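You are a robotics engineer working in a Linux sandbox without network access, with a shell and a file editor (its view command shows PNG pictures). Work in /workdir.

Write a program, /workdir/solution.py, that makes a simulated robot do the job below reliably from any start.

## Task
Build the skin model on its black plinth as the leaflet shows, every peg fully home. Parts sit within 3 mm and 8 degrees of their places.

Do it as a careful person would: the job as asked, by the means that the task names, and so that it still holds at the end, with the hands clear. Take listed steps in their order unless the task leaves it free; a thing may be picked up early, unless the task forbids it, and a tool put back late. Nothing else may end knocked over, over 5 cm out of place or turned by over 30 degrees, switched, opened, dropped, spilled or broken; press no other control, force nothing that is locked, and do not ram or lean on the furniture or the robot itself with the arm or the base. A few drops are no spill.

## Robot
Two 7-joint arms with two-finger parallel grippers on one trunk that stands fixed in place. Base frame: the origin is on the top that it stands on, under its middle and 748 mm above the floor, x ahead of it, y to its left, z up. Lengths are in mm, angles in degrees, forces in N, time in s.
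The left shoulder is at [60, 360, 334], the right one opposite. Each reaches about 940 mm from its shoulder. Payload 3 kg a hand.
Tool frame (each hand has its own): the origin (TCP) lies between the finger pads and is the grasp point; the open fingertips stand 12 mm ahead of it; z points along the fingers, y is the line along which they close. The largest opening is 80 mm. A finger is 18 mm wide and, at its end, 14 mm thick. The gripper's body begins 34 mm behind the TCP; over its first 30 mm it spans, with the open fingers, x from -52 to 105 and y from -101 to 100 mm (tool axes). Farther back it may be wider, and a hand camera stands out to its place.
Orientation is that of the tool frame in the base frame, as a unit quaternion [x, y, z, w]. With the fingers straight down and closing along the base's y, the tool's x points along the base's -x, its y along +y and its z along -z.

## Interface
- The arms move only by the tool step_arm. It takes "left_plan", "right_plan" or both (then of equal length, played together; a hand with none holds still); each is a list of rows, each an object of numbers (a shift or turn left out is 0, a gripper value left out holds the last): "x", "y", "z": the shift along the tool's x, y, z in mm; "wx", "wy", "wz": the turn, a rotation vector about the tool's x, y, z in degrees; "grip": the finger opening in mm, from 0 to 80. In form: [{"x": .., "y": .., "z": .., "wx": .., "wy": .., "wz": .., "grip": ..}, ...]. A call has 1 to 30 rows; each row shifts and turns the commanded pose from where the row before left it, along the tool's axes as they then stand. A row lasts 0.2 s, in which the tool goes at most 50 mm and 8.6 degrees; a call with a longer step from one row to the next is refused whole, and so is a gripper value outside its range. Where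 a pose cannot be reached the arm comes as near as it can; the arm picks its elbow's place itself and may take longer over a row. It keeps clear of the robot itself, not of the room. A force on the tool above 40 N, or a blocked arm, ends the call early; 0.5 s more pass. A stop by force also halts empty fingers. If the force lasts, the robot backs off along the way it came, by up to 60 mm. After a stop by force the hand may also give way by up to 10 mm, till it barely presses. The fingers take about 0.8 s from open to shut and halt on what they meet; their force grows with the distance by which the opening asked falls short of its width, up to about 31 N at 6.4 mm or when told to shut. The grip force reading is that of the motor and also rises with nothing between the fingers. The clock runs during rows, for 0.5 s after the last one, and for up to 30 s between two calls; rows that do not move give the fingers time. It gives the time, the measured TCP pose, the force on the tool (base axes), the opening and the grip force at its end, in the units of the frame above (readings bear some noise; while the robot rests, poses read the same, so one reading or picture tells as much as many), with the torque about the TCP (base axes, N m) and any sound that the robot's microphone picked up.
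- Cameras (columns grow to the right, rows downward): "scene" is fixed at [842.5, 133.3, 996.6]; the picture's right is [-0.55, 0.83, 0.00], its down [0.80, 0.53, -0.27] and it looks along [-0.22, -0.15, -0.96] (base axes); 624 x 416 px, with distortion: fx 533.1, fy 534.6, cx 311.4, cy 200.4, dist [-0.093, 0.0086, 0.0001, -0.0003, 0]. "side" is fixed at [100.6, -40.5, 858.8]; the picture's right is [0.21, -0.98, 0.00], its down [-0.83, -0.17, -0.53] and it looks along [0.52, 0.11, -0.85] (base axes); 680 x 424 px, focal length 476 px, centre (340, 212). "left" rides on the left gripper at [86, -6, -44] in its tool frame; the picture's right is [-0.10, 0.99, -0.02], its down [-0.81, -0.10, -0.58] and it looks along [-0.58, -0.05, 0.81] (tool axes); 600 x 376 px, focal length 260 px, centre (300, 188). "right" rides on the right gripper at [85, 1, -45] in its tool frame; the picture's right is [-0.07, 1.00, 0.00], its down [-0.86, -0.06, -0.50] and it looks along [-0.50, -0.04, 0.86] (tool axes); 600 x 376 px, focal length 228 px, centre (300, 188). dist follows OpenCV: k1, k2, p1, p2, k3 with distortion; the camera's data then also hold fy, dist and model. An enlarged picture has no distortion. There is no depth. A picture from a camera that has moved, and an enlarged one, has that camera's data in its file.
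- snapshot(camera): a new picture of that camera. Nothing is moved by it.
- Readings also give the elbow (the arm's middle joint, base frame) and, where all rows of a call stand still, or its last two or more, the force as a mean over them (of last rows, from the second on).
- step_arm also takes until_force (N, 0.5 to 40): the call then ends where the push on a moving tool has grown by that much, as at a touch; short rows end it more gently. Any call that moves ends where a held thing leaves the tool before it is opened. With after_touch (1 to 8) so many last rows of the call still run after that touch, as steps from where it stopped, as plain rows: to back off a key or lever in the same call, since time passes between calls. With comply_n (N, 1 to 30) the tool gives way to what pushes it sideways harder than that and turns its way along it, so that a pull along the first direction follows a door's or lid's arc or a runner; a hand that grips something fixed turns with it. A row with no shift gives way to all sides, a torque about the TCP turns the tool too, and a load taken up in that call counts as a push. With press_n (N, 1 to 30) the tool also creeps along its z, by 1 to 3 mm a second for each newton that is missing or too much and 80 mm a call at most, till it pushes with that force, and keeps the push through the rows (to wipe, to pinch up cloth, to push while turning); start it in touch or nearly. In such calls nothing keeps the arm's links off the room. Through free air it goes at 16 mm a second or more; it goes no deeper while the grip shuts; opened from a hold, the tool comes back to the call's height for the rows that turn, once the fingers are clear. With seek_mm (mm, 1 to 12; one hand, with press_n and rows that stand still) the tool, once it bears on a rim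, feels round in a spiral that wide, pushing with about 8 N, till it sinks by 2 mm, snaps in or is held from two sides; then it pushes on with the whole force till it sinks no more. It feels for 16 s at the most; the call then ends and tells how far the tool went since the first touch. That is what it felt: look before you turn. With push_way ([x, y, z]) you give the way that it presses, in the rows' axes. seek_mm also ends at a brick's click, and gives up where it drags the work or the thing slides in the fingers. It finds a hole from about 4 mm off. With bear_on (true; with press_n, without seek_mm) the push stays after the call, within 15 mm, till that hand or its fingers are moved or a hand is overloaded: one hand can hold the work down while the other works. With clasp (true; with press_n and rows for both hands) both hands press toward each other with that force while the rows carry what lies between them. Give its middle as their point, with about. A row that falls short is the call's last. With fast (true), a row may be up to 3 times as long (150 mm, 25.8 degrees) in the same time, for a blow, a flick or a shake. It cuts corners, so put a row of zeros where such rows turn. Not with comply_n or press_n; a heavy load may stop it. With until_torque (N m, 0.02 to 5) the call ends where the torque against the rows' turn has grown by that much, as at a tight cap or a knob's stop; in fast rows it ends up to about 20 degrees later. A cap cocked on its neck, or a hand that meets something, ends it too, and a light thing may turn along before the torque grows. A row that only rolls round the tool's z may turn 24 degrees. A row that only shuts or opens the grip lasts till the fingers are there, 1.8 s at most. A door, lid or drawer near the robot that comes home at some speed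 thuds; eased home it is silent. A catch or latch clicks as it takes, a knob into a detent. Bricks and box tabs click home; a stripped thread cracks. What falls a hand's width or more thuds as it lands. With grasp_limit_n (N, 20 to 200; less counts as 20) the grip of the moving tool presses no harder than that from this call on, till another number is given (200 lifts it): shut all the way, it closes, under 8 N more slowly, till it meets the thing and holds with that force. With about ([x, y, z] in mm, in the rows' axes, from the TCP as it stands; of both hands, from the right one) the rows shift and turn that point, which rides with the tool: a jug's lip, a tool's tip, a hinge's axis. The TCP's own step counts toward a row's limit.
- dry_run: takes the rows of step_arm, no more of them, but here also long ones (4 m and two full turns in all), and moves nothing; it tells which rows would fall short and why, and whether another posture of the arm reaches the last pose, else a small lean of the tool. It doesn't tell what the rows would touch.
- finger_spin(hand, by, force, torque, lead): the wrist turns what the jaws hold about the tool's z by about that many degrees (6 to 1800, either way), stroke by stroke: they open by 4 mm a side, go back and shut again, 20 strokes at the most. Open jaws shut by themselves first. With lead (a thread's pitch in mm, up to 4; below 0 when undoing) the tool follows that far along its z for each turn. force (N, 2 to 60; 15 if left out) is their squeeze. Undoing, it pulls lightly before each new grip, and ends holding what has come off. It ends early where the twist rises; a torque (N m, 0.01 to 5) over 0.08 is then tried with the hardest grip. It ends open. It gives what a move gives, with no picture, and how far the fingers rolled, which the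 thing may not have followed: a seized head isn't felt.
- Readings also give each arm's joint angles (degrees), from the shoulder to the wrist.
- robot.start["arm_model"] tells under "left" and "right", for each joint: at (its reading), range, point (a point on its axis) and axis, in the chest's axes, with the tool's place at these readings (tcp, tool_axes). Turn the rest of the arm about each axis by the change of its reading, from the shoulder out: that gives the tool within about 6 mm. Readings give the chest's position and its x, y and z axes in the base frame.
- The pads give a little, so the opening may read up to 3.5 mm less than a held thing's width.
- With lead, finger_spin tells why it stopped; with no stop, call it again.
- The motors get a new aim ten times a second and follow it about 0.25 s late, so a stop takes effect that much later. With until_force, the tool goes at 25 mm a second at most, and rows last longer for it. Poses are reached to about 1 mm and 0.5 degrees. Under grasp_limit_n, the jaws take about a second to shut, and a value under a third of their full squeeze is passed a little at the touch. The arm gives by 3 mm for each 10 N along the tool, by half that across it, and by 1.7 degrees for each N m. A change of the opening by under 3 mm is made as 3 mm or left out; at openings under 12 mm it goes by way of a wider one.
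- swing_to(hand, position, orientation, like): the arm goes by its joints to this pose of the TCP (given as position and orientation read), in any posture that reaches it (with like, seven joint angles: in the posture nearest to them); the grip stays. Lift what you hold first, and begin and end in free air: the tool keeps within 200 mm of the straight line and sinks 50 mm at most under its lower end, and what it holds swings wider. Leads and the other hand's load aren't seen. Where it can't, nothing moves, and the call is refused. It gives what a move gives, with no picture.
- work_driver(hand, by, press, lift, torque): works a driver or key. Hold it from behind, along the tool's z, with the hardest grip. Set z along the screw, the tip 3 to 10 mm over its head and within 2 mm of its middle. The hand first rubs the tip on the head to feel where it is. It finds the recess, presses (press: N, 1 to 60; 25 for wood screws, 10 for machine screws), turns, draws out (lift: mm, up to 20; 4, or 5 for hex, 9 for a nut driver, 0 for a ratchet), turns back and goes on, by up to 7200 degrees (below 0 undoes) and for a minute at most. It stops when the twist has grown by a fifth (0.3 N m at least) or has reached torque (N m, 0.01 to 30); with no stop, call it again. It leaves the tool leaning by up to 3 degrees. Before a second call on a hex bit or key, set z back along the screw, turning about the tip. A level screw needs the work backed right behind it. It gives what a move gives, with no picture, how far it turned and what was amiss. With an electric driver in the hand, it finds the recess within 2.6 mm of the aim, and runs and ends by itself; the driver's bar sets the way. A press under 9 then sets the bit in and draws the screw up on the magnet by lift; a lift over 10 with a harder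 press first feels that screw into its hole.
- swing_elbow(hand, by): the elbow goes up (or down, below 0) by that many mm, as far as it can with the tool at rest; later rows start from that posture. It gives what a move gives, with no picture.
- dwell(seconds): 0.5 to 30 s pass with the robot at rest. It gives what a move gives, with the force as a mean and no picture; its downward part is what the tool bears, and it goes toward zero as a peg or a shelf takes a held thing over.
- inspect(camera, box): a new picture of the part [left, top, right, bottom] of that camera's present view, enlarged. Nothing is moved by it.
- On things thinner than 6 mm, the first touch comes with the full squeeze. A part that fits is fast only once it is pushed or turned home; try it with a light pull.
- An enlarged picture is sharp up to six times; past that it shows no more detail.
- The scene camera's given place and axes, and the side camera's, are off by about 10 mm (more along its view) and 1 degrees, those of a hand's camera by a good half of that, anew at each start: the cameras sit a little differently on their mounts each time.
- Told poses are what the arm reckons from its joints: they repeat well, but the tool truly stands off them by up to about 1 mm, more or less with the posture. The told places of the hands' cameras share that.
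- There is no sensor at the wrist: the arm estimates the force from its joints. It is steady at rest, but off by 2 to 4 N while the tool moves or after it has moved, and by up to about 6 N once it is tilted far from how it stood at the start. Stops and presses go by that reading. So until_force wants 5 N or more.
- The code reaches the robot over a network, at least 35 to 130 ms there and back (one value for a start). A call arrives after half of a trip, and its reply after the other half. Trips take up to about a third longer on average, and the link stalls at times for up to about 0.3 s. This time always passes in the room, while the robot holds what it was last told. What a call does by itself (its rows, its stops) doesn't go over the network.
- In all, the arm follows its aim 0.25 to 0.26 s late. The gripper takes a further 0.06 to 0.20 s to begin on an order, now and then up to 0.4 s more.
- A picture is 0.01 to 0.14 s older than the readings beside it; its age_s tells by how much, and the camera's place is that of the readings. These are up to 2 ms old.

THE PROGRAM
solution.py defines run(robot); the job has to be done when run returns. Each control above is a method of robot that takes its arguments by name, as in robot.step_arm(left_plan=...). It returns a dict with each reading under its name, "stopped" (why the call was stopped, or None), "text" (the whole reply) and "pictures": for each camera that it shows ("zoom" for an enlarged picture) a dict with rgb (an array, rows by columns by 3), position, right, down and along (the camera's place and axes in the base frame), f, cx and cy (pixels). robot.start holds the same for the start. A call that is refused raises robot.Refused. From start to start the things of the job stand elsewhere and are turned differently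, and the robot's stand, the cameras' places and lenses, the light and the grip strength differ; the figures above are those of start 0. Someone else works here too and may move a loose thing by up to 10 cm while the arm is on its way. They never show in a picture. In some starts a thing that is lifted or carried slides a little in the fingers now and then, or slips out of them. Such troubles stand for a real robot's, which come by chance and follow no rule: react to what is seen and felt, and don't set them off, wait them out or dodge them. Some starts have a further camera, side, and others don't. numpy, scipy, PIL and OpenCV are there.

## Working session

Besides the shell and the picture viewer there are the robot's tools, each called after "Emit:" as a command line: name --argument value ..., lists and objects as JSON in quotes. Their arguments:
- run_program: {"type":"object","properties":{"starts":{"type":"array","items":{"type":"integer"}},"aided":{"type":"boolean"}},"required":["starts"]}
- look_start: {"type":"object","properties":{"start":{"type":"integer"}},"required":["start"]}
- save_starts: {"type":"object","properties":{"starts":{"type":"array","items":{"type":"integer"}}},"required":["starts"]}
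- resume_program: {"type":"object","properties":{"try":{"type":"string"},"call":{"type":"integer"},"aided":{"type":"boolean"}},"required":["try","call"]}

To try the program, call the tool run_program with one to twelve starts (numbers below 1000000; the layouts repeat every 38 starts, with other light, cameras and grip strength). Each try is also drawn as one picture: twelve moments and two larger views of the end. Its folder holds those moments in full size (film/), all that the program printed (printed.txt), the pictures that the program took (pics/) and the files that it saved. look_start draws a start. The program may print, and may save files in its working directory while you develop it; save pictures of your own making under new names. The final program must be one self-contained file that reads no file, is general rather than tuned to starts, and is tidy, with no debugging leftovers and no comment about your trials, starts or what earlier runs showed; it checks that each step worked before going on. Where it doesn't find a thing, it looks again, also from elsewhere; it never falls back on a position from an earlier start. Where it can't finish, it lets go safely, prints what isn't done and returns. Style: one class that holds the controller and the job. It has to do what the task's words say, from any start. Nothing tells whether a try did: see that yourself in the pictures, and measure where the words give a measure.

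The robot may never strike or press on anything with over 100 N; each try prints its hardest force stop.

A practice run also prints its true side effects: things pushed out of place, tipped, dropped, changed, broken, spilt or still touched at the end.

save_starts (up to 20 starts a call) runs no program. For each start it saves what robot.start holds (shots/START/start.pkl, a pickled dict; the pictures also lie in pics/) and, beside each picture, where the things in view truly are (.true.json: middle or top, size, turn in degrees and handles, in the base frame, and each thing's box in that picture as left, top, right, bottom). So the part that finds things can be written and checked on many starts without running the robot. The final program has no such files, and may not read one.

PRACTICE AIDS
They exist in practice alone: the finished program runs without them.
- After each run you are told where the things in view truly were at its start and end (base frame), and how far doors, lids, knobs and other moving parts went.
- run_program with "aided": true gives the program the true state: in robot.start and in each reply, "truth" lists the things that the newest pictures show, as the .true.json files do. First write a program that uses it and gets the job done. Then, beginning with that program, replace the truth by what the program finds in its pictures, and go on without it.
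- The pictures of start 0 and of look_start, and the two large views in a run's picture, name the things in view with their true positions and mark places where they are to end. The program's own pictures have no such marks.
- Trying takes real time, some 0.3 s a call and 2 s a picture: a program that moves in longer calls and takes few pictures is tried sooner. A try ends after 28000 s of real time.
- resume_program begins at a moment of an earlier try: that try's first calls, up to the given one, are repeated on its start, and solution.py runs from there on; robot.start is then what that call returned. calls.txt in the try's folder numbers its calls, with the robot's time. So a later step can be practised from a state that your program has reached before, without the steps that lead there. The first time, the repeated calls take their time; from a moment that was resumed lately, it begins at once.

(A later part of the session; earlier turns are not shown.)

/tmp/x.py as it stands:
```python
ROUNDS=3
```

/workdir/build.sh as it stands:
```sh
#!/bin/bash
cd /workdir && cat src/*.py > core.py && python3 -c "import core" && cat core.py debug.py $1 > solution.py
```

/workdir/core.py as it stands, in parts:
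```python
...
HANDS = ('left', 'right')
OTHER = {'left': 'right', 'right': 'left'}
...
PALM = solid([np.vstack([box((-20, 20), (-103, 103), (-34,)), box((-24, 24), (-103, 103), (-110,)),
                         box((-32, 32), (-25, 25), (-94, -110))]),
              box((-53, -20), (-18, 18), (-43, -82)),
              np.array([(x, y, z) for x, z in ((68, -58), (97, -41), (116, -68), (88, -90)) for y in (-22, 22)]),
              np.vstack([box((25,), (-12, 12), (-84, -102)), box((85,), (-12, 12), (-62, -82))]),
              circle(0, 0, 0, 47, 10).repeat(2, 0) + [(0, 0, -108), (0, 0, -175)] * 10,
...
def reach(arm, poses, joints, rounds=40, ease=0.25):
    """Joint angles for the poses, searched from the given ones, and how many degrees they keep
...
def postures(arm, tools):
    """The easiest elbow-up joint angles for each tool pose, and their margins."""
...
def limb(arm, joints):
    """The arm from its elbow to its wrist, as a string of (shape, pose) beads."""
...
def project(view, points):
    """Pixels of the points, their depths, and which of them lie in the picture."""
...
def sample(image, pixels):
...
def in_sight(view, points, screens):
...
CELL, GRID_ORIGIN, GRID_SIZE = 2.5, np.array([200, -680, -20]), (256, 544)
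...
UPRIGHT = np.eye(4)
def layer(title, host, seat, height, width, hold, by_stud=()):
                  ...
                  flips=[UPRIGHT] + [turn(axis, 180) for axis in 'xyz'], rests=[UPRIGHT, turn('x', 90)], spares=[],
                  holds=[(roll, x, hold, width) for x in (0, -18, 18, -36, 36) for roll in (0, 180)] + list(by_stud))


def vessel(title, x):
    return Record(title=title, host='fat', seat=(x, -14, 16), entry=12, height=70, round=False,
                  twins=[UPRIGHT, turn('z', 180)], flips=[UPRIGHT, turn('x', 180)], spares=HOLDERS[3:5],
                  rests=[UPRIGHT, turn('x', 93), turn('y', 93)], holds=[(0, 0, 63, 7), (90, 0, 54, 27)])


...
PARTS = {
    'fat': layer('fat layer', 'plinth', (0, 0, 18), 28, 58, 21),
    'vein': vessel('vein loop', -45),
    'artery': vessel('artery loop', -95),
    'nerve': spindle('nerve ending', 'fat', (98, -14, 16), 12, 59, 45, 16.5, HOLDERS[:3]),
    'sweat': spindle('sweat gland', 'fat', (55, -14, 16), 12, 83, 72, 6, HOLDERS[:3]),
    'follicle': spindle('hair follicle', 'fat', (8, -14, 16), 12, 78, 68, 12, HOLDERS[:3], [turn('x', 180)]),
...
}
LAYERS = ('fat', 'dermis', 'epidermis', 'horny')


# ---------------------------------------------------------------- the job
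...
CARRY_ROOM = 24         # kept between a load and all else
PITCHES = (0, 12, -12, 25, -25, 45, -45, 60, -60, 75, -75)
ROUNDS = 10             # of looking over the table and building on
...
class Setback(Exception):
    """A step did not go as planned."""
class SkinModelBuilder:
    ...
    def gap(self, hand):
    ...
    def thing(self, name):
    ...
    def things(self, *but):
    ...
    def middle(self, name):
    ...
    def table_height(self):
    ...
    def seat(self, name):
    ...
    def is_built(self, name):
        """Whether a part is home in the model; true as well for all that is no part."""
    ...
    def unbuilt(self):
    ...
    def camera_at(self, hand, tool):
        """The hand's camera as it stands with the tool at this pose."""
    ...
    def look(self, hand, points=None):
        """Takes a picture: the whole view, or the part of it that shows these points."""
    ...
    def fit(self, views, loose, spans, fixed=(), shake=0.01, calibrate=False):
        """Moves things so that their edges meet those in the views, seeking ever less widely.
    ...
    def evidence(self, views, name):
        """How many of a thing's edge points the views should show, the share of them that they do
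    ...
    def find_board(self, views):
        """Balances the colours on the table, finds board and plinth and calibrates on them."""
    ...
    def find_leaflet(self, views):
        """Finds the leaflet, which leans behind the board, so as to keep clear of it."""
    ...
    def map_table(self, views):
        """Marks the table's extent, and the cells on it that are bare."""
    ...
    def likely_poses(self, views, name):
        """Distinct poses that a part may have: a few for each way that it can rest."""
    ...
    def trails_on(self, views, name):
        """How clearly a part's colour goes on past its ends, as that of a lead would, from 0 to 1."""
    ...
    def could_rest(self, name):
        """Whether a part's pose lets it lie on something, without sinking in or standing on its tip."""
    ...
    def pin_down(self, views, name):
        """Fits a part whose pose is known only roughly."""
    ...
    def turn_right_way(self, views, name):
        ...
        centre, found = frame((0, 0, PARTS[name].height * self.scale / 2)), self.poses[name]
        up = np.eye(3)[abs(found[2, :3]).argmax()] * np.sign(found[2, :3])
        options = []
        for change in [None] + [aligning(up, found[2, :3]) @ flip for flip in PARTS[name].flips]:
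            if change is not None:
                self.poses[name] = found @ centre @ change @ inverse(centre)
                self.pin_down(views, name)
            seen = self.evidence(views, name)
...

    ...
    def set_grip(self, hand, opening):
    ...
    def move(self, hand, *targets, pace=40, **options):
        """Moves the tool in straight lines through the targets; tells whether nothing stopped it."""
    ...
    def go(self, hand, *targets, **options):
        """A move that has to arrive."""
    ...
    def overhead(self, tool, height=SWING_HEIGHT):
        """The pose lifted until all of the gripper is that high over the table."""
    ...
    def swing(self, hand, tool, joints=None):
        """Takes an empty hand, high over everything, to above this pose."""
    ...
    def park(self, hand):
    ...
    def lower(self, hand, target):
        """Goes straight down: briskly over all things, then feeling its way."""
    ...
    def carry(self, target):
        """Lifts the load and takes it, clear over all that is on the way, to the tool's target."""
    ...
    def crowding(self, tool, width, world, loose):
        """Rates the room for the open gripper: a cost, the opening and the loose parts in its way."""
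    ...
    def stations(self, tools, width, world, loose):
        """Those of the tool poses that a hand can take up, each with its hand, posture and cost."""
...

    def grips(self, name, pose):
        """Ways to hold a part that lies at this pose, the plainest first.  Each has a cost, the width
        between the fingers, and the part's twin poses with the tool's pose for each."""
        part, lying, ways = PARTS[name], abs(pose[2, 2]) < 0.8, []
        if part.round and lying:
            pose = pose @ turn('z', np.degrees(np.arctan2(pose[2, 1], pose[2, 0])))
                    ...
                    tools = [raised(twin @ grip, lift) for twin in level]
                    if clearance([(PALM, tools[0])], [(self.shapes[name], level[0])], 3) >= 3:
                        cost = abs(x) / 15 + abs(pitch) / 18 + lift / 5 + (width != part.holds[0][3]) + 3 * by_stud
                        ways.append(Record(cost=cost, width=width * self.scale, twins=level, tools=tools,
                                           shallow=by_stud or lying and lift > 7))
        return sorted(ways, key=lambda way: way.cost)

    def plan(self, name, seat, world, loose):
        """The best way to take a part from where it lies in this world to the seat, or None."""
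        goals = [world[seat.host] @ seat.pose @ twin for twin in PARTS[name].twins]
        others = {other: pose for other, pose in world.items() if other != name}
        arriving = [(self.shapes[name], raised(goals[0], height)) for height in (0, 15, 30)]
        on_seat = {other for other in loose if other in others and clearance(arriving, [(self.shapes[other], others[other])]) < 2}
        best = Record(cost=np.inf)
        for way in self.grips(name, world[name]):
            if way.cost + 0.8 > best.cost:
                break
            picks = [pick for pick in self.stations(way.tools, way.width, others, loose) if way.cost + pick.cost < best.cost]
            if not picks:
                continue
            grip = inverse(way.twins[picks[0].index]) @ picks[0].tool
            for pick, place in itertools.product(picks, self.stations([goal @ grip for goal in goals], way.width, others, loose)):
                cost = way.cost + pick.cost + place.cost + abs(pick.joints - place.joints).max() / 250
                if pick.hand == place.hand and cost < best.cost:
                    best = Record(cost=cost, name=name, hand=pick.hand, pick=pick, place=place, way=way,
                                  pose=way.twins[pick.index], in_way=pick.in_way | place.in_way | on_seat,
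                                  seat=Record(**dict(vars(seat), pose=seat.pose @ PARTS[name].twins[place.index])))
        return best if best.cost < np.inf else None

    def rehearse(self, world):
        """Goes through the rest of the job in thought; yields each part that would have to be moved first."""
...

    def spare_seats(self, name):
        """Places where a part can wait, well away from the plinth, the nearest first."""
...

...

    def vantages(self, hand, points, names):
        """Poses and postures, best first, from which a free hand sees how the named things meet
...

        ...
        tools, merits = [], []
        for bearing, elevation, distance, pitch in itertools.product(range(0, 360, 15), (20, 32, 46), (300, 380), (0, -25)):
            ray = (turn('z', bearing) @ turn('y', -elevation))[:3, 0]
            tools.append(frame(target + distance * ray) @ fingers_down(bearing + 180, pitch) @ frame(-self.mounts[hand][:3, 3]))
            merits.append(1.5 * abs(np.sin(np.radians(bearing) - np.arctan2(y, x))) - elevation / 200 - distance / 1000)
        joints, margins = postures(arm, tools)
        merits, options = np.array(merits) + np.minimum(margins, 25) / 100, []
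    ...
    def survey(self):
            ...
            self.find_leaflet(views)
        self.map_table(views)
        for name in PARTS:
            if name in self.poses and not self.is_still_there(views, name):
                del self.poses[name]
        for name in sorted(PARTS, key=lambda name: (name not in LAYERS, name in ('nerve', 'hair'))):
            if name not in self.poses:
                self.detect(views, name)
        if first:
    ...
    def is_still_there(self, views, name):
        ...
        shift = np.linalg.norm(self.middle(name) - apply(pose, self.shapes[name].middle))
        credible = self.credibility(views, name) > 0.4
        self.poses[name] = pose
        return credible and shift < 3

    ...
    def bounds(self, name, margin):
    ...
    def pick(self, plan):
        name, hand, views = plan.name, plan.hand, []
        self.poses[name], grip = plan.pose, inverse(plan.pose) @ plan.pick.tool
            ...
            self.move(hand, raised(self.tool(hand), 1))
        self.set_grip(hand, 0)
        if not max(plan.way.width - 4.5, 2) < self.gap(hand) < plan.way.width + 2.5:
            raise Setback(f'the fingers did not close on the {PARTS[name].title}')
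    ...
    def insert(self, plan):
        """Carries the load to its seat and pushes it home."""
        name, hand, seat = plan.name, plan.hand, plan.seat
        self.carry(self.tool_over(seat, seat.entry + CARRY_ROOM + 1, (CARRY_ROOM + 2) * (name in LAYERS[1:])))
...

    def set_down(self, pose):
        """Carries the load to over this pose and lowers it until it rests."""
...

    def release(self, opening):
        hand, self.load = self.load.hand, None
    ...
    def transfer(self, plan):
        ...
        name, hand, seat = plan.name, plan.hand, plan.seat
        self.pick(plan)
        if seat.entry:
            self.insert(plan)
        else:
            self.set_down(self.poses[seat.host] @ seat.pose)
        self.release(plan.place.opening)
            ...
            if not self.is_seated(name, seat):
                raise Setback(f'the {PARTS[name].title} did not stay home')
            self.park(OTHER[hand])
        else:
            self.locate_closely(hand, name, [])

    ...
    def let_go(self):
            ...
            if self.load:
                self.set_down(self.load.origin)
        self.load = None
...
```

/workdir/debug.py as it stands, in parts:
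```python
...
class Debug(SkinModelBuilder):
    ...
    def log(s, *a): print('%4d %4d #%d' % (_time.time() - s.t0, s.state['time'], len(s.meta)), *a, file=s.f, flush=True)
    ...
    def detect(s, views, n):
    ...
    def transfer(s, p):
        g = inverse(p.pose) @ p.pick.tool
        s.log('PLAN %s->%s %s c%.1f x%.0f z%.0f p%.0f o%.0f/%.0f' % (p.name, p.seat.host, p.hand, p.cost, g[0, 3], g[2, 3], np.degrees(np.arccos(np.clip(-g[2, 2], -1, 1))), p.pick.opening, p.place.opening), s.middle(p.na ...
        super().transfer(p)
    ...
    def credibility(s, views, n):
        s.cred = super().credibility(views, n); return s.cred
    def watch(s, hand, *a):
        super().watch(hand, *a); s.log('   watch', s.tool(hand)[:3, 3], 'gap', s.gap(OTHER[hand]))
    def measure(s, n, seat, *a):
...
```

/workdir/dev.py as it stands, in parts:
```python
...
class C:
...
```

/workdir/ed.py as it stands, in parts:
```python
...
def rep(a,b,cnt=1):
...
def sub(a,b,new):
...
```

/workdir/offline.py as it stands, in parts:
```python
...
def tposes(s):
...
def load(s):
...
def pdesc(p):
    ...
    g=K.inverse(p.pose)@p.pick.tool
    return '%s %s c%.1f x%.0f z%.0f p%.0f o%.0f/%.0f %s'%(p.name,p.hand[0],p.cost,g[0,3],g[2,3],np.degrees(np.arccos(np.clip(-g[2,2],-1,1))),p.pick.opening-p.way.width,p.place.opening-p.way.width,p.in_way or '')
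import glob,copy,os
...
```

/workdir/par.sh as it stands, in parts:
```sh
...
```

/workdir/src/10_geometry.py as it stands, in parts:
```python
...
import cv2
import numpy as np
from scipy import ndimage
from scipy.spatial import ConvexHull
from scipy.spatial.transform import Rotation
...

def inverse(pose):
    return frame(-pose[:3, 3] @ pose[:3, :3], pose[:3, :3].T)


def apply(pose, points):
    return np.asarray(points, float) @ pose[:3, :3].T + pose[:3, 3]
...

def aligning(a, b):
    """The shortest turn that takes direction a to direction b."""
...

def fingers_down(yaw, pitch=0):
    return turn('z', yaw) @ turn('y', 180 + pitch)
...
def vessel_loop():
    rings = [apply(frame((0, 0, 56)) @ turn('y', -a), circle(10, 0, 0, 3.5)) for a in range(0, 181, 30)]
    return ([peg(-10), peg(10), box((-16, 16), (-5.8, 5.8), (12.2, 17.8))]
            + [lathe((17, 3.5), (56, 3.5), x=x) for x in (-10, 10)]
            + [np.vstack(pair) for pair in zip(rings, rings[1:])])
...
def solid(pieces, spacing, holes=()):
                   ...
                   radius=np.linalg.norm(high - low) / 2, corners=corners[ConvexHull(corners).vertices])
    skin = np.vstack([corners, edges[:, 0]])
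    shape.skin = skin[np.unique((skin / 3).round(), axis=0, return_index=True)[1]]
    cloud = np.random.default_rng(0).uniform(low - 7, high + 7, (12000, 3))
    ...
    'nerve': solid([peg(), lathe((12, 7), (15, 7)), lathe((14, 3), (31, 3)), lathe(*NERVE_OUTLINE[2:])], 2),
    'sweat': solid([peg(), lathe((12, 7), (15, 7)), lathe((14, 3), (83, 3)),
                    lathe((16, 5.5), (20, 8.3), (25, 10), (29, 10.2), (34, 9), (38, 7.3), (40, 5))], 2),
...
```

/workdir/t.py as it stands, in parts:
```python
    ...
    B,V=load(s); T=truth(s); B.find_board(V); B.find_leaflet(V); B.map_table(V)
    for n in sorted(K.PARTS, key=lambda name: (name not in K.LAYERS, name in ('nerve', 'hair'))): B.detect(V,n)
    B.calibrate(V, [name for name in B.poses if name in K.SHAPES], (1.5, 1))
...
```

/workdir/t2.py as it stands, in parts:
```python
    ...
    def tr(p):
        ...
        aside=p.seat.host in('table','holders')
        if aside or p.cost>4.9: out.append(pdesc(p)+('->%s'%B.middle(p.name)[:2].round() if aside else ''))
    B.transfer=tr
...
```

```bash
cd /workdir && python3 - <<'E'
from ed import *
rep('''def inverse(pose):
    return frame(-pose[:3, 3] @ pose[:3, :3], pose[:3, :3].T)


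''','')
rep("import numpy as np\n","import numpy as np\nfrom numpy.linalg import inv as inverse\n")
rep('''    skin = np.vstack([corners, edges[:, 0]])
''','''    points, _, left, right = edges.transpose(1, 0, 2)
    seam = np.minimum(*(depth_outside(shape, points + side * (left - right)) for side in (0.3, -0.3))) < -0.1
    shape.edges, skin = edges[~seam], np.vstack([corners, points])
''')
rep("rings = [apply(frame((0, 0, 56))","rings = [apply(frame((0, 0, 57.2))")
rep("box((-16, 16), (-5.8, 5.8), (12.2, 17.8))","box((-15.8, 15.8), (-5.8, 5.8), (12.2, 17.8))")
rep("lathe((17, 3.5), (56, 3.5), x=x)","lathe((17, 3.5), (57.2, 3.5), x=x)")
rep("lathe((14, 3), (83, 3))","lathe((14, 3), (83.8, 3))")
rep("(55, -14, 16), 12, 83, 72","(55, -14, 16), 12, 84, 72")
rep("height=70, round=False","height=71, round=False")
rep("holds=[(0, 0, 63, 7), (90, 0, 54, 27)]","holds=[(0, 0, 64, 7), (90, 0, 54, 27)]")
E
./build.sh /tmp/x.py; cat > a.py <<'E'
from offline import *
R=Run('013_start5')
for n in ('vein','artery','follicle'):
    for i in [i for m,i in meas_list(R) if m==n][::3]: remeasure(R,i,n)
B,V=R.views(178,194)
for n in K.PARTS:
    a=B.evidence(V,n); p=B.middle(n); B.fit(V,{n:(2,2)},(3,2,1)); b=B.evidence(V,n); print(n,a.count,'%.2f %.2f -> %.2f'%(a.edges,a.colour,b.edges),B.middle(n)-p)
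ims=[]
for v in V:
    q,_,ok=K.project(v,B.middle('vein'))
    if ok and B.evidence([v],'vein').count>40:
        im=draw(B,v,['vein','artery','follicle','sweat','nerve','oil'],4); ims.append(cv2.getRectSubPix(im,(560,400),tuple(q*4)))
grid(ims[:6],3)
print(B.arms['left'].low,B.arms['left'].high)
E
python3 a.py
```

```text
34 vein [-1.6  0.6  1.2 -0.8 -1.4  0.8] [   2.    -0.9   37.9   -2.1    1.2 -179.2] 0.79
40 vein [-0.1  0.2 -0.   0.5  0.  -0.2] [  -0.3   -0.7   -0.8   -0.4   -1.1 -179.9] 0.84
45 artery [-1.   1.3  0.8  0.3 -1.7 -0.3] [  0.7  -1.4  37.7   3.2   0.7 179.7] 0.80
51 artery [0.2 0.8 0.2 1.  0.  0.4] [ -0.6  -0.2  -0.7   0.1   0.5 179.9] 0.84
78 follicle [ 1.1  0.4 -0.7 -0.2 -2.1 -0.1] [  -1.     0.3   36.    -3.5    0.5 -179.9] 0.83
84 follicle [-1.  -0.   0.9 -0.2  2.4  0.1] [  0.8   0.2   0.3  -2.5   0.4 179.4] 0.76
fat 1511 0.71 0.66 -> 0.85 [-0.13 -1.1  -0.96]
vein 826 0.52 0.55 -> 0.66 [-0.06 -1.2  -0.76]
artery 1070 0.50 0.77 -> 0.61 [-0.16 -1.22 -0.57]
nerve 799 0.53 0.87 -> 0.63 [-0.35 -0.59  0.26]
sweat 919 0.45 0.70 -> 0.65 [-0.25 -0.95 -0.39]
follicle 793 0.52 0.42 -> 0.55 [-0.18 -0.68  0.24]
oil 701 0.54 0.70 -> 0.63 [ 0.57 -0.93  0.08]
hair 613 0.59 0.84 -> 0.78 [-0.55 -0.83 -0.57]
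dermis 1232 0.72 0.78 -> 0.78 [ 0.25 -0.59 -0.14]
epidermis 1031 0.70 0.95 -> 0.80 [ 0.58 -0.29  0.85]
horny 957 0.63 0.92 -> 0.84 [ 0.48 -0.31  0.77]
[-164.  -99. -164.    6. -164.  -33. -209.] [164.  99. 164. 174. 164. 179. 119.]
```

View /workdir/v/a.png

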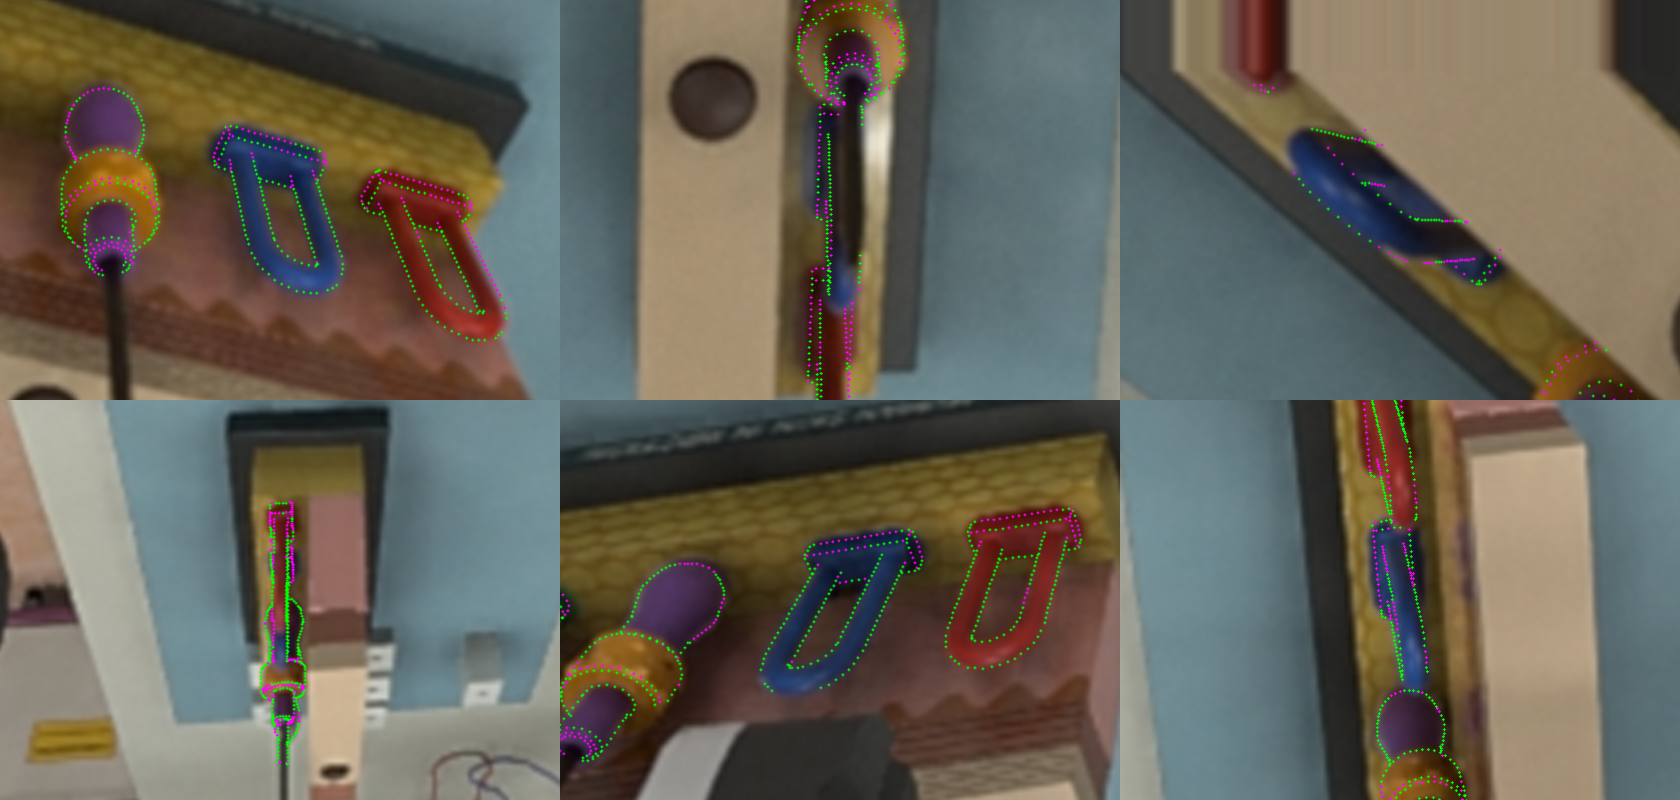

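```bash
cd /workdir && cat > a.py <<'E'
from offline import *
for s,a in ((5,178),(2,153),(4,170)):
  R=Run(f'013_start{s}'); B,V=R.views(a,a+16)
  e0=[B.evidence(V,n).edges for n in K.PARTS]
  B.fit(V,{},(2,1),['board','holders','plinth'],shake=.6); print(np.array(e0),'\n',np.array([B.evidence(V,n).edges for n in K.PARTS]))
  for n in K.PARTS:
    if B.evidence(V,n).colour>.72: continue
    H=[]
    for v in V:
        p=K.apply(B.poses[n],B.shapes[n].inner); p=p[K.in_sight(v,p,B.things(n,'board','table'))]
        if len(p): H.append(K.sample(v.hsv,K.project(v,p)[0]))
    print(s,n,'%.2f'%B.evidence(V,n).colour,np.percentile(np.vstack(H),(12,50,88),axis=0).T.ravel().round(2).tolist())
for s,n in ((7,'vein'),(8,'vein'),(11,'follicle'),(6,'vein'),(18,'vein')):
    B=world(s); P=B.poses[n]; print(s,n,B.middle(n),P[:3,2])
    W={k:p for k,p in B.poses.items() if k!=n}; W['fat']=W['plinth']@B.seat('fat').pose; seen=set()
    for w in B.grips(n,P):
        g=K.inverse(w.twins[0])@w.tools[0]; pitch=round(np.degrees(np.arccos(-g[2,2]))*np.sign(g[2,0]))
        if pitch in seen: continue
        c=[B.crowding(t,w.width,W,B.unbuilt()) for t in w.tools]
        if c[0].in_way&{'table','board'}: continue
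        seen.add(pitch)
        G=[W['fat']@B.seat(n).pose@t@g for t in K.PARTS[n].twins]
        print('  p',pitch,'c%.1f'%w.cost,c[0].in_way,[round(K.postures(B.arms[h],w.tools)[1].max()) for h in K.HANDS],[p.hand[0] for p in B.stations(w.tools,w.width,W,B.unbuilt())],'place',''.join(p.hand[0] for p in B.stations(G,w.width,W,B.unbuilt())))
E
python3 a.py
```

```text
[0.71 0.52 0.53 0.53 0.46 0.52 0.54 0.59 0.72 0.67 0.62] 
 [0.74 0.54 0.53 0.57 0.51 0.54 0.52 0.64 0.75 0.69 0.61]
5 fat 0.67 [24.36, 42.36, 46.54, 0.34, 0.58, 0.67, 0.51, 0.71, 0.95]
5 vein 0.55 [18.1, 224.88, 240.09, 0.24, 0.53, 0.67, 0.35, 0.49, 0.84]
5 sweat 0.70 [100.66, 152.94, 161.49, 0.27, 0.4, 0.48, 0.35, 0.52, 0.85]
5 follicle 0.42 [-21.5, 161.8, 285.35, 0.32, 0.45, 0.52, 0.29, 0.48, 0.77]
5 oil 0.71 [22.33, 31.58, 35.88, 0.42, 0.74, 0.88, 0.47, 0.78, 1.11]
[0.85 0.63 0.66 0.73 0.69 0.67 0.7  0.89 0.78 0.84 0.69] 
 [0.88 0.64 0.69 0.73 0.69 0.67 0.71 0.88 0.82 0.84 0.68]
2 vein 0.52 [112.24, 219.8, 234.07, 0.2, 0.5, 0.62, 0.27, 0.43, 0.63]
2 sweat 0.67 [101.56, 145.09, 154.1, 0.27, 0.4, 0.5, 0.28, 0.45, 0.66]
2 follicle 0.48 [-8.37, 255.08, 288.45, 0.25, 0.38, 0.46, 0.32, 0.52, 0.72]
2 dermis 0.71 [1.17, 8.62, 19.69, 0.26, 0.31, 0.43, 0.75, 0.99, 1.14]
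[0.86 0.59 0.63 0.68 0.66 0.61 0.61 0.76 0.73 0.61 0.29] 
 [0.88 0.6  0.65 0.68 0.68 0.62 0.64 0.8  0.72 0.57 0.3 ]
4 vein 0.54 [15.16, 220.59, 236.97, 0.27, 0.54, 0.67, 0.31, 0.53, 0.76]
4 sweat 0.59 [37.17, 147.54, 157.51, 0.28, 0.44, 0.51, 0.34, 0.54, 0.8]
4 follicle 0.43 [-18.19, 208.48, 292.76, 0.35, 0.43, 0.48, 0.35, 0.56, 0.77]
7 vein [462.4  299.62   7.55] [-0.74  0.64 -0.21]
8 vein [564. 492.   3.] [-0.44 -0.9  -0.05]
  p -60 c6.9 {'sweat'} [44, -1] ['l'] place 
  p 75 c7.8 {'sweat'} [34, -1] ['l'] place lr
  p -75 c7.8 {'sweat'} [40, -1] ['l'] place 
11 follicle [499. 389.   7.] [-0.07 -0.99 -0.1 ]
  p -60 c5.5 {'vein', 'holders'} [37, 5] [] place lllllllllrrrrrrrr
  p 75 c6.4 {'nerve', 'vein', 'holders'} [13, 11] [] place lllllllllllllrrrrrrrrrrr
  p -75 c6.4 {'vein'} [33, 0] ['l'] place 
6 vein [556.44 451.03   6.61] [-0.21  0.97 -0.11]
  p -45 c4.3 set() [55, -1] ['l'] place lr
  p -60 c4.5 set() [50, -1] ['l'] place r
  p 75 c5.4 set() [45, -1] ['l'] place llr
  p -75 c5.4 set() [46, -1] ['l'] place 
18 vein [543. 388.   5.] [-0.41  0.91 -0.05]
  p -45 c5.7 set() [42, -1] ['l'] place lr
  p -60 c6.9 set() [40, -1] ['l'] place 
  p 75 c7.4 set() [37, -1] ['l'] place lr
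  p -75 c7.4 set() [38, -1] ['l'] place 
```

```bash
cd /workdir
python3 - <<'E'
from ed import *
sub("def aligning(a, b):","def fingers_down",'''def squared(pose, middle, up=(0, 0, 1)):
    """The pose turned about the point `middle` of its own until one of its axes lies along `up`."""
    local = up @ pose[:3, :3]
    axis = np.eye(3)[abs(local).argmax()] * np.sign(local)
    return pose @ frame(middle, Rotation.align_vectors([local], [axis])[0].as_matrix()) @ frame(-middle)


''')
rep('''        up = np.eye(3)[abs(found[2, :3]).argmax()] * np.sign(found[2, :3])
        options = []
        for change in [None] + [aligning(up, found[2, :3]) @ flip for flip in PARTS[name].flips]:
            if change is not None:
                self.poses[name] = found @ centre @ change @ inverse(centre)
''','''        options = []
        for flip in [None] + PARTS[name].flips:
            if flip is not None:
                self.poses[name] = squared(found, centre[:3, 3]) @ centre @ flip @ inverse(centre)
''')
rep("PITCHES = (0, 12, -12, 25, -25, 45, -45, 60, -60, 75, -75)","PITCHES = (0, 12, -12, 25, -25, 45, -45, -52, -60, 62, 70, -75, 78, 90, -90)")
rep('''                    if clearance([(PALM, tools[0])], [(self.shapes[name], level[0])], 3) >= 3:
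                        cost = abs(x) / 15 + abs(pitch) / 18 + lift / 5 + (width != part.holds[0][3]) + 3 * by_stud
                        ways.append(Record(cost=cost, width=width * self.scale, twins=level, tools=tools,
                                           shallow=by_stud or lying and lift > 7))
        return sorted(ways, key=lambda way: way.cost)
''','''                    cost = abs(x) / 15 + abs(pitch) / 18 + lift / 5 + (width != part.holds[0][3]) + 3 * by_stud
                    yield Record(cost=cost, width=width * self.scale, slack=0, twins=level, tools=tools,
                                 grip=inverse(level[0]) @ tools[0], shallow=by_stud or lying and lift > 7)

    def rough_grips(self, name, pose):
        """Ways to take a part from above, however it is rolled, if only to lay it down elsewhere."""
        shape = self.shapes[name]
        size = shape.high - shape.low
        for share, sense, lift in itertools.product((0, -0.1, 0.1, -0.2, 0.2, -0.35, 0.35), (1, -1), (0, 3, 6)):
            along = sense * pose[:3, size.argmax()]
            across = unit(np.cross(along, (0, 0, 1)))
            tool = frame(apply(pose, shape.middle) + share * size.max() * along, np.c_[along, across, np.cross(along, across)])
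            section = (apply(pose, shape.skin) - tool[:3, 3]) @ tool[:3, :3]
            low, high = np.percentile(section[abs(section[:, 0]) < 9], (0, 100), axis=0)
            depth = min(high[2] - low[2] - 1.5, 20) - lift
            if abs(along[2]) < 0.7 and depth > 2 + lift and abs(share) * size.max() < 60:
                tool = tool @ frame((0, (low[1] + high[1]) / 2, low[2] + depth - 12))
                yield Record(cost=3 + 6 * abs(share) + lift / 3, width=high[1] - low[1], slack=20, twins=[pose], tools=[tool],
                             grip=inverse(squared(pose, shape.middle, tool[:3, 2])) @ tool, shallow=depth < 7 and not lift)

    def grips(self, name, pose, rough):
        """Ways to hold a part that lies at this pose, the plainest first.  Each has a cost, the width between the
        fingers and its `slack`, the tool's pose on the part, and the part's twin poses with the tool's for each."""
        ways = [*self.exact_grips(name, pose), *(self.rough_grips(name, pose) if rough else ())]
        ways = [way for way in ways if clearance([(PALM, way.tools[0])], [(self.shapes[name], pose)], 3) >= 3]
        return sorted(ways, key=lambda way: way.cost)
''')
rep('''    def grips(self, name, pose):
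        """Ways to hold a part that lies at this pose, the plainest first.  Each has a cost, the width
        between the fingers, and the part's twin poses with the tool's pose for each."""
        part, lying, ways = PARTS[name], abs(pose[2, 2]) < 0.8, []
''','''    def exact_grips(self, name, pose):
        """Ways to take a part by one of its holds."""
        part, lying = PARTS[name], abs(pose[2, 2]) < 0.8
''')
rep("for way in self.grips(name, world[name]):","for way in self.grips(name, world[name], rough=not seat.entry and world[name][2, 2] < 0.98):")
rep('''            grip = inverse(way.twins[picks[0].index]) @ picks[0].tool
            for pick, place in itertools.product(picks, self.stations([goal @ grip for goal in goals], way.width, others, loose)):
''','''            places = self.stations([goal @ way.grip for goal in goals], way.width, others, loose)
            for pick, place in itertools.product(picks, places):
''')
rep("hand=pick.hand, pick=pick, place=place, way=way,","pick=pick, place=place, way=way, handover=None,")
sub("    def spare_seats(self, name):","    def vantages(",'''    def table_seats(self, name, pose):
        """Free places on the table, well away from the plinth, for a part that lies as at this pose."""
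        shape, board = self.shapes[name], self.poses['board']
        attitude = frame(rotation=squared(pose, shape.middle)[:3, :3]) @ frame(-shape.middle)
        low, high = np.percentile(apply(attitude, shape.corners), (0, 100), axis=0)
        sole = box(*(np.arange(a - 14, b + 15, 4) for a, b in zip(low[:2], high[:2])), (0,))
        others, seats = self.things(name, 'board', 'table'), []
        free = self.bare & ndimage.binary_erosion(self.table, iterations=12)
        for x, y, yaw in self.rng.uniform((330, -480, 0), (680, 480, 360), (4000, 3)):
            place = frame((x, y, self.table_height() - low[2])) @ turn('z', yaw)
            cells = ((apply(place, sole) - GRID_ORIGIN) / CELL).T[1::-1]
            spots, edge = apply(inverse(board) @ place, sole)[:, :2], self.shapes['board'].high[:2]
            on_board = (abs(spots) < edge).all(1)
            if spots[:, 1].min() > -edge[1] and ndimage.map_coordinates(free, cells, order=0).all() and on_board.all() == on_board.any():
                place = raised(place, -self.shapes['board'].low[2] * on_board[0]) @ attitude
                room = clearance([(shape, place)], others, 50)
                tall = clearance([(shape, place)], self.thing('plinth') + self.thing('leaflet'), 170)
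                if room > 25 and tall > 100:
                    distance, angle = separation(pose, place)
                    distance += separation(self.poses['plinth'], place)[0]
                    seats.append((distance + angle * (name in LAYERS) - 4 * room - 5 * tall, place))
        seats.sort(key=lambda option: option[0])
        return [Record(host='table', pose=inverse(self.poses['table']) @ place, entry=0) for _, place in seats[:40:2]]

    def spare_seats(self, name):
        """Places where a part can wait, the handiest first."""
        part, pose = PARTS[name], self.poses[name]
        for x, y, z in part.spares[::-1]:
            yield Record(host='holders', pose=frame(np.multiply((x, y, 2), self.scale)), entry=(z - 2) * self.scale)
        if not part.spares:
            yield from self.table_seats(name, frame(self.middle(name)) @ turn('z', np.degrees(np.arctan2(pose[1, 0], pose[0, 0]))))
        if name not in LAYERS and abs(pose[2, 2]) < 0.7:
            yield from self.table_seats(name, pose)

    def meeting(self, name, grips):
        """Where both hands can hold a layer at once by these grips: each one's tool pose and posture, or None."""
        things, (x, y, _) = self.things(name), self.middle(name)
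        places = [frame((500, np.clip(y, -side, side), self.table_height() + 100)) @ turn('z', yaw) @ turn('x', roll)
                  for side in (200, 80) for yaw in range(0, 360, 30) for roll in (45, -45, 90, -90)]
        options = []
        for place in places:
            if all((place @ grip)[2, 2] < 0.05 for grip in grips.values()):
                bodies = [(PALM, grip @ frame((0, 0, back))) for grip in grips.values() for back in (0, -HANDOVER_ROOM)]
                while clearance([(shape, place @ pose) for shape, pose in bodies + [(self.shapes[name], UPRIGHT)]], things, 40) < 40:
                    place = raised(place, 15)
                stands, least = {}, 99
                for hand, grip in grips.items():
                    joints, margin = postures(self.arms[hand], [place @ grip])
                    away = place @ grip @ frame((0, 0, -HANDOVER_ROOM))
                    least = min(least, margin[0], *reach(self.arms[hand], [away, self.overhead(away)], [joints[0]] * 2)[1])
                    stands[hand] = Record(tool=place @ grip, joints=joints[0], limb=limb(self.arms[hand], joints[0]))
                left, right = (stands[hand].limb for hand in HANDS)
                if least > 10 and clearance(left, right, 70) >= 70 and clearance(left + right, things, 20) >= 20:
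                    options.append((min(least, 30) - place[2, 3] / 10, stands))
        return max(options, key=lambda option: option[0])[1] if options else None

    def plan_handover(self, name, seat):
        """A way to set a fallen layer upright at the seat by passing it from hand to hand, or None."""
        others, loose = {other: pose for other, pose in self.poses.items() if other != name}, self.unbuilt()
        ends = []
        for pose, rough in (self.poses[name], True), (self.poses[seat.host] @ seat.pose, False):
            ways = [way for way in self.grips(name, pose, rough) if way.grip[0, 3] * np.sign(way.grip[0, 0]) > 25]
            ends.append([(way, stand) for way in ways for stand in self.stations(way.tools, way.width, others, loose)])
        pairs = sorted(itertools.product(*ends), key=lambda pair: sum(way.cost + stand.cost for way, stand in pair))
        pairs = (((way, pick), (second, place)) for (way, pick), (second, place) in pairs
                 if pick.hand != place.hand and clearance([(PALM, way.grip)], [(PALM, second.grip)], 35) >= 35)
        for (way, pick), (second, place) in itertools.islice(pairs, 12):
            stands = self.meeting(name, {pick.hand: way.grip, place.hand: second.grip})
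            if stands:
                return Record(name=name, seat=seat, pose=self.poses[name], way=way, pick=pick, place=place,
                              handover=Record(way=second, stands=stands), in_way=pick.in_way | place.in_way)
        return None

    def plan_aside(self, name):
        """A way to move a part to where it hinders nothing and can be taken when its turn comes."""
        fallen, fallback = name in LAYERS and self.poses[name][2, 2] < 0.7, None
        for seat in self.spare_seats(name):
            plan = self.plan_handover(name, seat) if fallen else self.plan(name, seat, self.poses, self.unbuilt())
            if plan and (not plan.in_way or not fallback):
                if name not in self.rehearse(dict(self.poses, **{name: self.poses[seat.host] @ seat.pose})):
                    if not plan.in_way:
                        return plan
                    fallback = plan
        return fallback

''')
rep("things, (x, y, _) = self.things(name), self.middle(name)","things, y = self.things(name), self.middle(name)[1]")
rep("PITCHES = ","HANDOVER_ROOM = 70      # from which a hand reaches for what the other holds\nPITCHES = ")
rep("for x in (0, -18, 18, -36, 36)","for x in (0, -18, 18, -36, 36, -50, 50)")
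# vantages: share of the joint in the picture
rep("(20, 32, 46), (300, 380), (0, -25)):","(20, 32, 46), (300, 380), (0, -15, -30)):")
rep('''            merits.append(1.5 * abs(np.sin(np.radians(bearing) - np.arctan2(y, x))) - elevation / 200 - distance / 1000)
''','''            framed = project(self.camera_at(hand, tools[-1]), points)[2].mean()
            merits.append(1.5 * abs(np.sin(np.radians(bearing) - np.arctan2(y, x))) + framed - elevation / 200 - distance / 1000)
''')
# job
rep("name, hand, views = plan.name, plan.hand, []","name, hand, views = plan.name, plan.pick.hand, []")
rep("name, hand, seat = plan.name, plan.hand, plan.seat","name, hand, seat = plan.name, plan.place.hand, plan.seat",2)
sub('''        self.set_grip(hand, 0)
        if not max(plan.way''',"    def watch(",'''        if self.evidence([self.look(hand, self.bounds(name, 10))], name).edges < 0.25:
            raise Setback(f'the {PARTS[name].title} does not lie between the fingers')
        self.grasp(hand, name, plan.way, self.poses[name])

    def grasp(self, hand, name, way, origin):
        """Shuts the fingers on a part; `origin` is where it is to be put if the step is given up."""
        self.set_grip(hand, 0)
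        if not max(way.width - way.slack - 4.5, 2) < self.gap(hand) < way.width + 3:
            self.set_grip(hand, way.width + 12)
            raise Setback(f'the fingers did not close on the {PARTS[name].title}')
        self.load = Record(name=name, hand=hand, pose=inverse(self.tool(hand)) @ self.poses[name], origin=origin)

    def hand_over(self, plan):
        """Passes the load to the other hand."""
        name, giver, taker, way = plan.name, plan.pick.hand, plan.place.hand, plan.handover.way
        stand, back = plan.handover.stands[taker], frame((0, 0, -HANDOVER_ROOM))
        self.carry(plan.handover.stands[giver].tool)
        self.set_grip(taker, way.width + 24)
        self.swing(taker, stand.tool @ back, stand.joints)
        self.lower(taker, stand.tool @ back)
        self.measure(name, plan.seat, self.bounds(name, 10))
        tool = self.poses[name] @ way.grip
        try:
            self.go(taker, tool @ back, tool, until_force=8)
            self.grasp(taker, name, way, self.poses[plan.seat.host] @ plan.seat.pose)
        finally:
            free = OTHER[self.load.hand] if self.load else taker
            self.set_grip(free, 80)
            self.go(free, self.tool(free) @ back, pace=10)
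        self.park(giver)

''')
sub("    def set_down(self, pose):","    def release(",'''    def set_down(self, tool):
        """Carries the load to over this pose of the tool and lowers it until it rests."""
        self.carry(raised(tool, CARRY_ROOM + 1))
        self.move(self.load.hand, raised(tool, -8), pace=2, until_force=7)

''')
rep("self.set_down(self.poses[seat.host] @ seat.pose)","self.set_down(plan.place.tool)")
rep("self.set_down(self.load.origin)","self.set_down(self.load.origin @ inverse(self.load.pose))")
rep('''        self.pick(plan)
''','''        self.pick(plan)
        if plan.handover:
            self.hand_over(plan)
''')
rep('''did not stay home')
''','''did not stay home')
            if name in LAYERS:      # its pegs fix a layer more exactly than the pictures do
                self.poses[name] = self.poses[seat.host] @ seat.pose
''')
rep('''        self.map_table(views)
''','''        else:
            self.fit(views, {}, (2, 1), ('board', 'holders', 'plinth'), shake=0.6)
        self.map_table(views)
''')
rep('''        for name in sorted(PARTS, key=lambda name: (name not in LAYERS, name in ('nerve', 'hair'))):
            if name not in self.poses:
''','''        for name in 2 * SEARCH_ORDER:       # a part shows better once those that hide it are known
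            if name not in self.poses:
''')
rep("LAYERS = ('fat', 'dermis', 'epidermis', 'horny')\n","LAYERS = ('fat', 'dermis', 'epidermis', 'horny')\nSEARCH_ORDER = ('dermis', 'fat', 'epidermis', 'horny', 'vein', 'artery', 'sweat', 'follicle', 'oil', 'hair', 'nerve')\n")
rep("credible = self.credibility(views, name) > 0.4\n        self.poses[name] = pose\n        return credible and shift < 3","credibility, self.poses[name] = self.credibility(views, name), pose\n        return credibility > (0.25 if self.is_built(name) else 0.4) and shift < 3")
s=open('debug.py').read()
s=s.replace("p.hand, p.cost,","p.pick.hand[0] + '>' * bool(p.handover) + 'R' * bool(p.way.slack), getattr(p, 'cost', 0),")
s=s.replace("    def watch(s, hand","    def grasp(s, hand, n, way, o):\n        try: super().grasp(hand, n, way, o)\n        finally: s.log('   grasp', s.shut, '%.1f' % way.width, 'ev %.2f' % s.ev.edges, s.ev.count)\n    def set_grip(s, hand, o):\n        super().set_grip(hand, o)\n        if o == 0: s.shut = s.gap(hand)\n    def evidence(s, *a):\n        s.ev = super().evidence(*a); return s.ev\n    def watch(s, hand")
open('debug.py','w').write(s)
s=open('offline.py').read()
s=s.replace("p.hand[0],p.cost,","p.pick.hand[0]+'>'*bool(p.handover)+'R'*bool(p.way.slack),getattr(p,'cost',0),")
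open('offline.py','w').write(s)
s=open('t2.py').read().replace("p.cost>4.9","p.cost>5.9"); open('t2.py','w').write(s)
s=open('t.py').read().replace("for n in sorted(K.PARTS, key=lambda name: (name not in K.LAYERS, name in ('nerve', 'hair'))): B.detect(V,n)","for n in 2*K.SEARCH_ORDER: n in B.poses or B.detect(V,n)"); open('t.py','w').write(s)
E
echo "ROUNDS=8" > /tmp/x.py; ./build.sh /tmp/x.py; time ./par.sh t.py 6 7 11 3
```

```text
6 [('vein', array([-0.6, -1.6, -1.3, -6.8,  0.2]))] [306.42 -17.81] None
7 [] [352.5  -94.49] [253.0, -111.0, 131.0]
Traceback (most recent call last):
  File "/workdir/t.py", line 7, in <module>
    print(s,[(n,err(B,n,T[TN[n]]).round(1)) for n in K.PARTS if n not in B.poses or abs(err(B,n,T[TN[n]])).max()>3.5], B.poses['leaflet'][:2,3], T.get('skin model leaflet',{}).get('centre'))
                ~~~^^^^^^^^^^^^^^
  File "/workdir/offline.py", line 27, in err
    P=B.poses[n]; c=B.middle(n); yaw=np.degrees(np.arctan2(P[1,0],P[0,0])); tilt=np.degrees(np.arccos(P[2,2]))
      ~~~~~~~^^^
KeyError: 'fat'
3 [('hair', array([ 0. ,  1.1, 33. ,  0. ,  1.3]))] [290.11  -8.24] [190.0, -13.0, 127.0]
real	2m47.771s
user	5m12.017s
sys	0m2.308s
```

```bash
cd /workdir && time ./par.sh t2.py 6 7 8 11 18 0 3 1
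```

```text
6 21s horny r c0.6 x-0 z14 p0 o16/16 ->[ 625. -327.]; vein l c7.2 x6 z60 p70 o16/16 ; epidermis l c7.0 x-9 z29 p12 o16/16 
7 27s vein lR c5.6 x0 z10 p90 o16/16 ->[500. 374.]; horny l c0.4 x0 z14 p0 o16/16 ->[610. 412.]; vein l c7.9 x0 z53 p45 o16/16 
8 38s sweat l c0.1 x0 z70 p0 o16/16 ->[487. 333.]; horny r c3.3 x0 z14 p0 o8/16 ->[ 379. -399.]; vein l c10.7 x0 z52 p78 o16/16 
11 15s follicle l c8.3 x9 z62 p90 o16/16 
18 29s horny r c1.7 x0 z17 p0 o16/16 ->[ 566. -365.]; vein l c8.9 x0 z50 p78 o16/16 
0 36s epidermis r c6.8 x-9 z29 p12 o16/16 ->[ 469. -436.]; horny l c1.0 x-0 z17 p0 o16/16 ->[438. 476.]
3 10s horny r c15.5 x-49 z17 p45 o16/16 
1 3s FAIL there is no room to take hold of the dermis block
real	1m36.329s
user	3m1.592s
sys	0m0.334s
```

```bash
cd /workdir && cat > a.py <<'E'
from offline import *
B,V=load(11); T=truth(11); B.find_board(V); B.find_leaflet(V); B.map_table(V); B.detect(V,'dermis')
print(T['fat layer'])
for gs in B.likely_poses(V,'fat'):
    for g in gs:
        B.poses['fat']=g; e=err(B,'fat',T['fat layer']); B.pin_down(V,'fat'); print(e.round(),err(B,'fat',T['fat layer']).round(),'%.2f'%B.credibility(V,'fat'))
B.poses['fat']=tposes(11)[0]['fat']; B.fit(V,{'fat':(2,2)},(3,2,1)); print(B.evidence(V,'fat'),B.could_rest('fat'),B.trails_on(V,'fat'))
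ims=[draw(B,v,['fat'],1) for v in sorted(V,key=lambda v:-B.evidence([v],'fat').count)[:4]]
B,V=load(3); B.find_board(V); B.poses=pickle.load(open('w/3.pkl','rb'))[0]; print(truth(3)['hair shaft'],B.evidence(V,'hair'))
for v in sorted(V,key=lambda v:-B.evidence([v],'hair').count)[:2]: ims.append(cv2.getRectSubPix(draw(B,v,['hair'],2),(600,376),tuple(2*K.project(v,B.middle('hair'))[0])))
B.poses['hair']=K.raised(B.poses['hair'],-33); print(B.evidence(V,'hair'),B.could_rest('hair'))
grid(ims,3)
E
python3 a.py
```

```text
{'name': 'fat layer', 'centre': [514.0, -295.0, 22.0], 'size': [223.0, 54.0, 34.0], 'yaw': -129.0, 'tilt': 4, 'foot_top_z': [-2.0, 46.0]}
[-36. -46.  -6.  -1.   1.] [-28. -35.  -2.  -0.  -0.] 0.39
[ -1. -29.  -7. 163.  -1.] [ 11. -12. -11. 165.   3.] 0.19
[ 10. -13.   4. 178.  83.] [  6.  -6.   4. 179.  70.] 0.31
[-13. -40.   2. 177.  86.] [ -4. -20.   5. 179.  72.] 0.27
namespace(count=3762, edges=np.float64(0.6385282898250665), colour=np.float64(0.7737283677108641)) True 0.709141274238227
{'name': 'hair shaft', 'centre': [414.0, 201.0, 50.0], 'size': [5.0, 5.0, 93.0], 'yaw': 85.0, 'tilt': 0, 'foot_top_z': [3.0, 97.0], 'box': [155, 5, 181, 12]} namespace(count=764, edges=np.float64(0.5284978077520844), colour=np.float64(0.7862068981783272))
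namespace(count=522, edges=np.float64(0.5708193832984768), colour=np.float64(0.9726317044661705)) True
```

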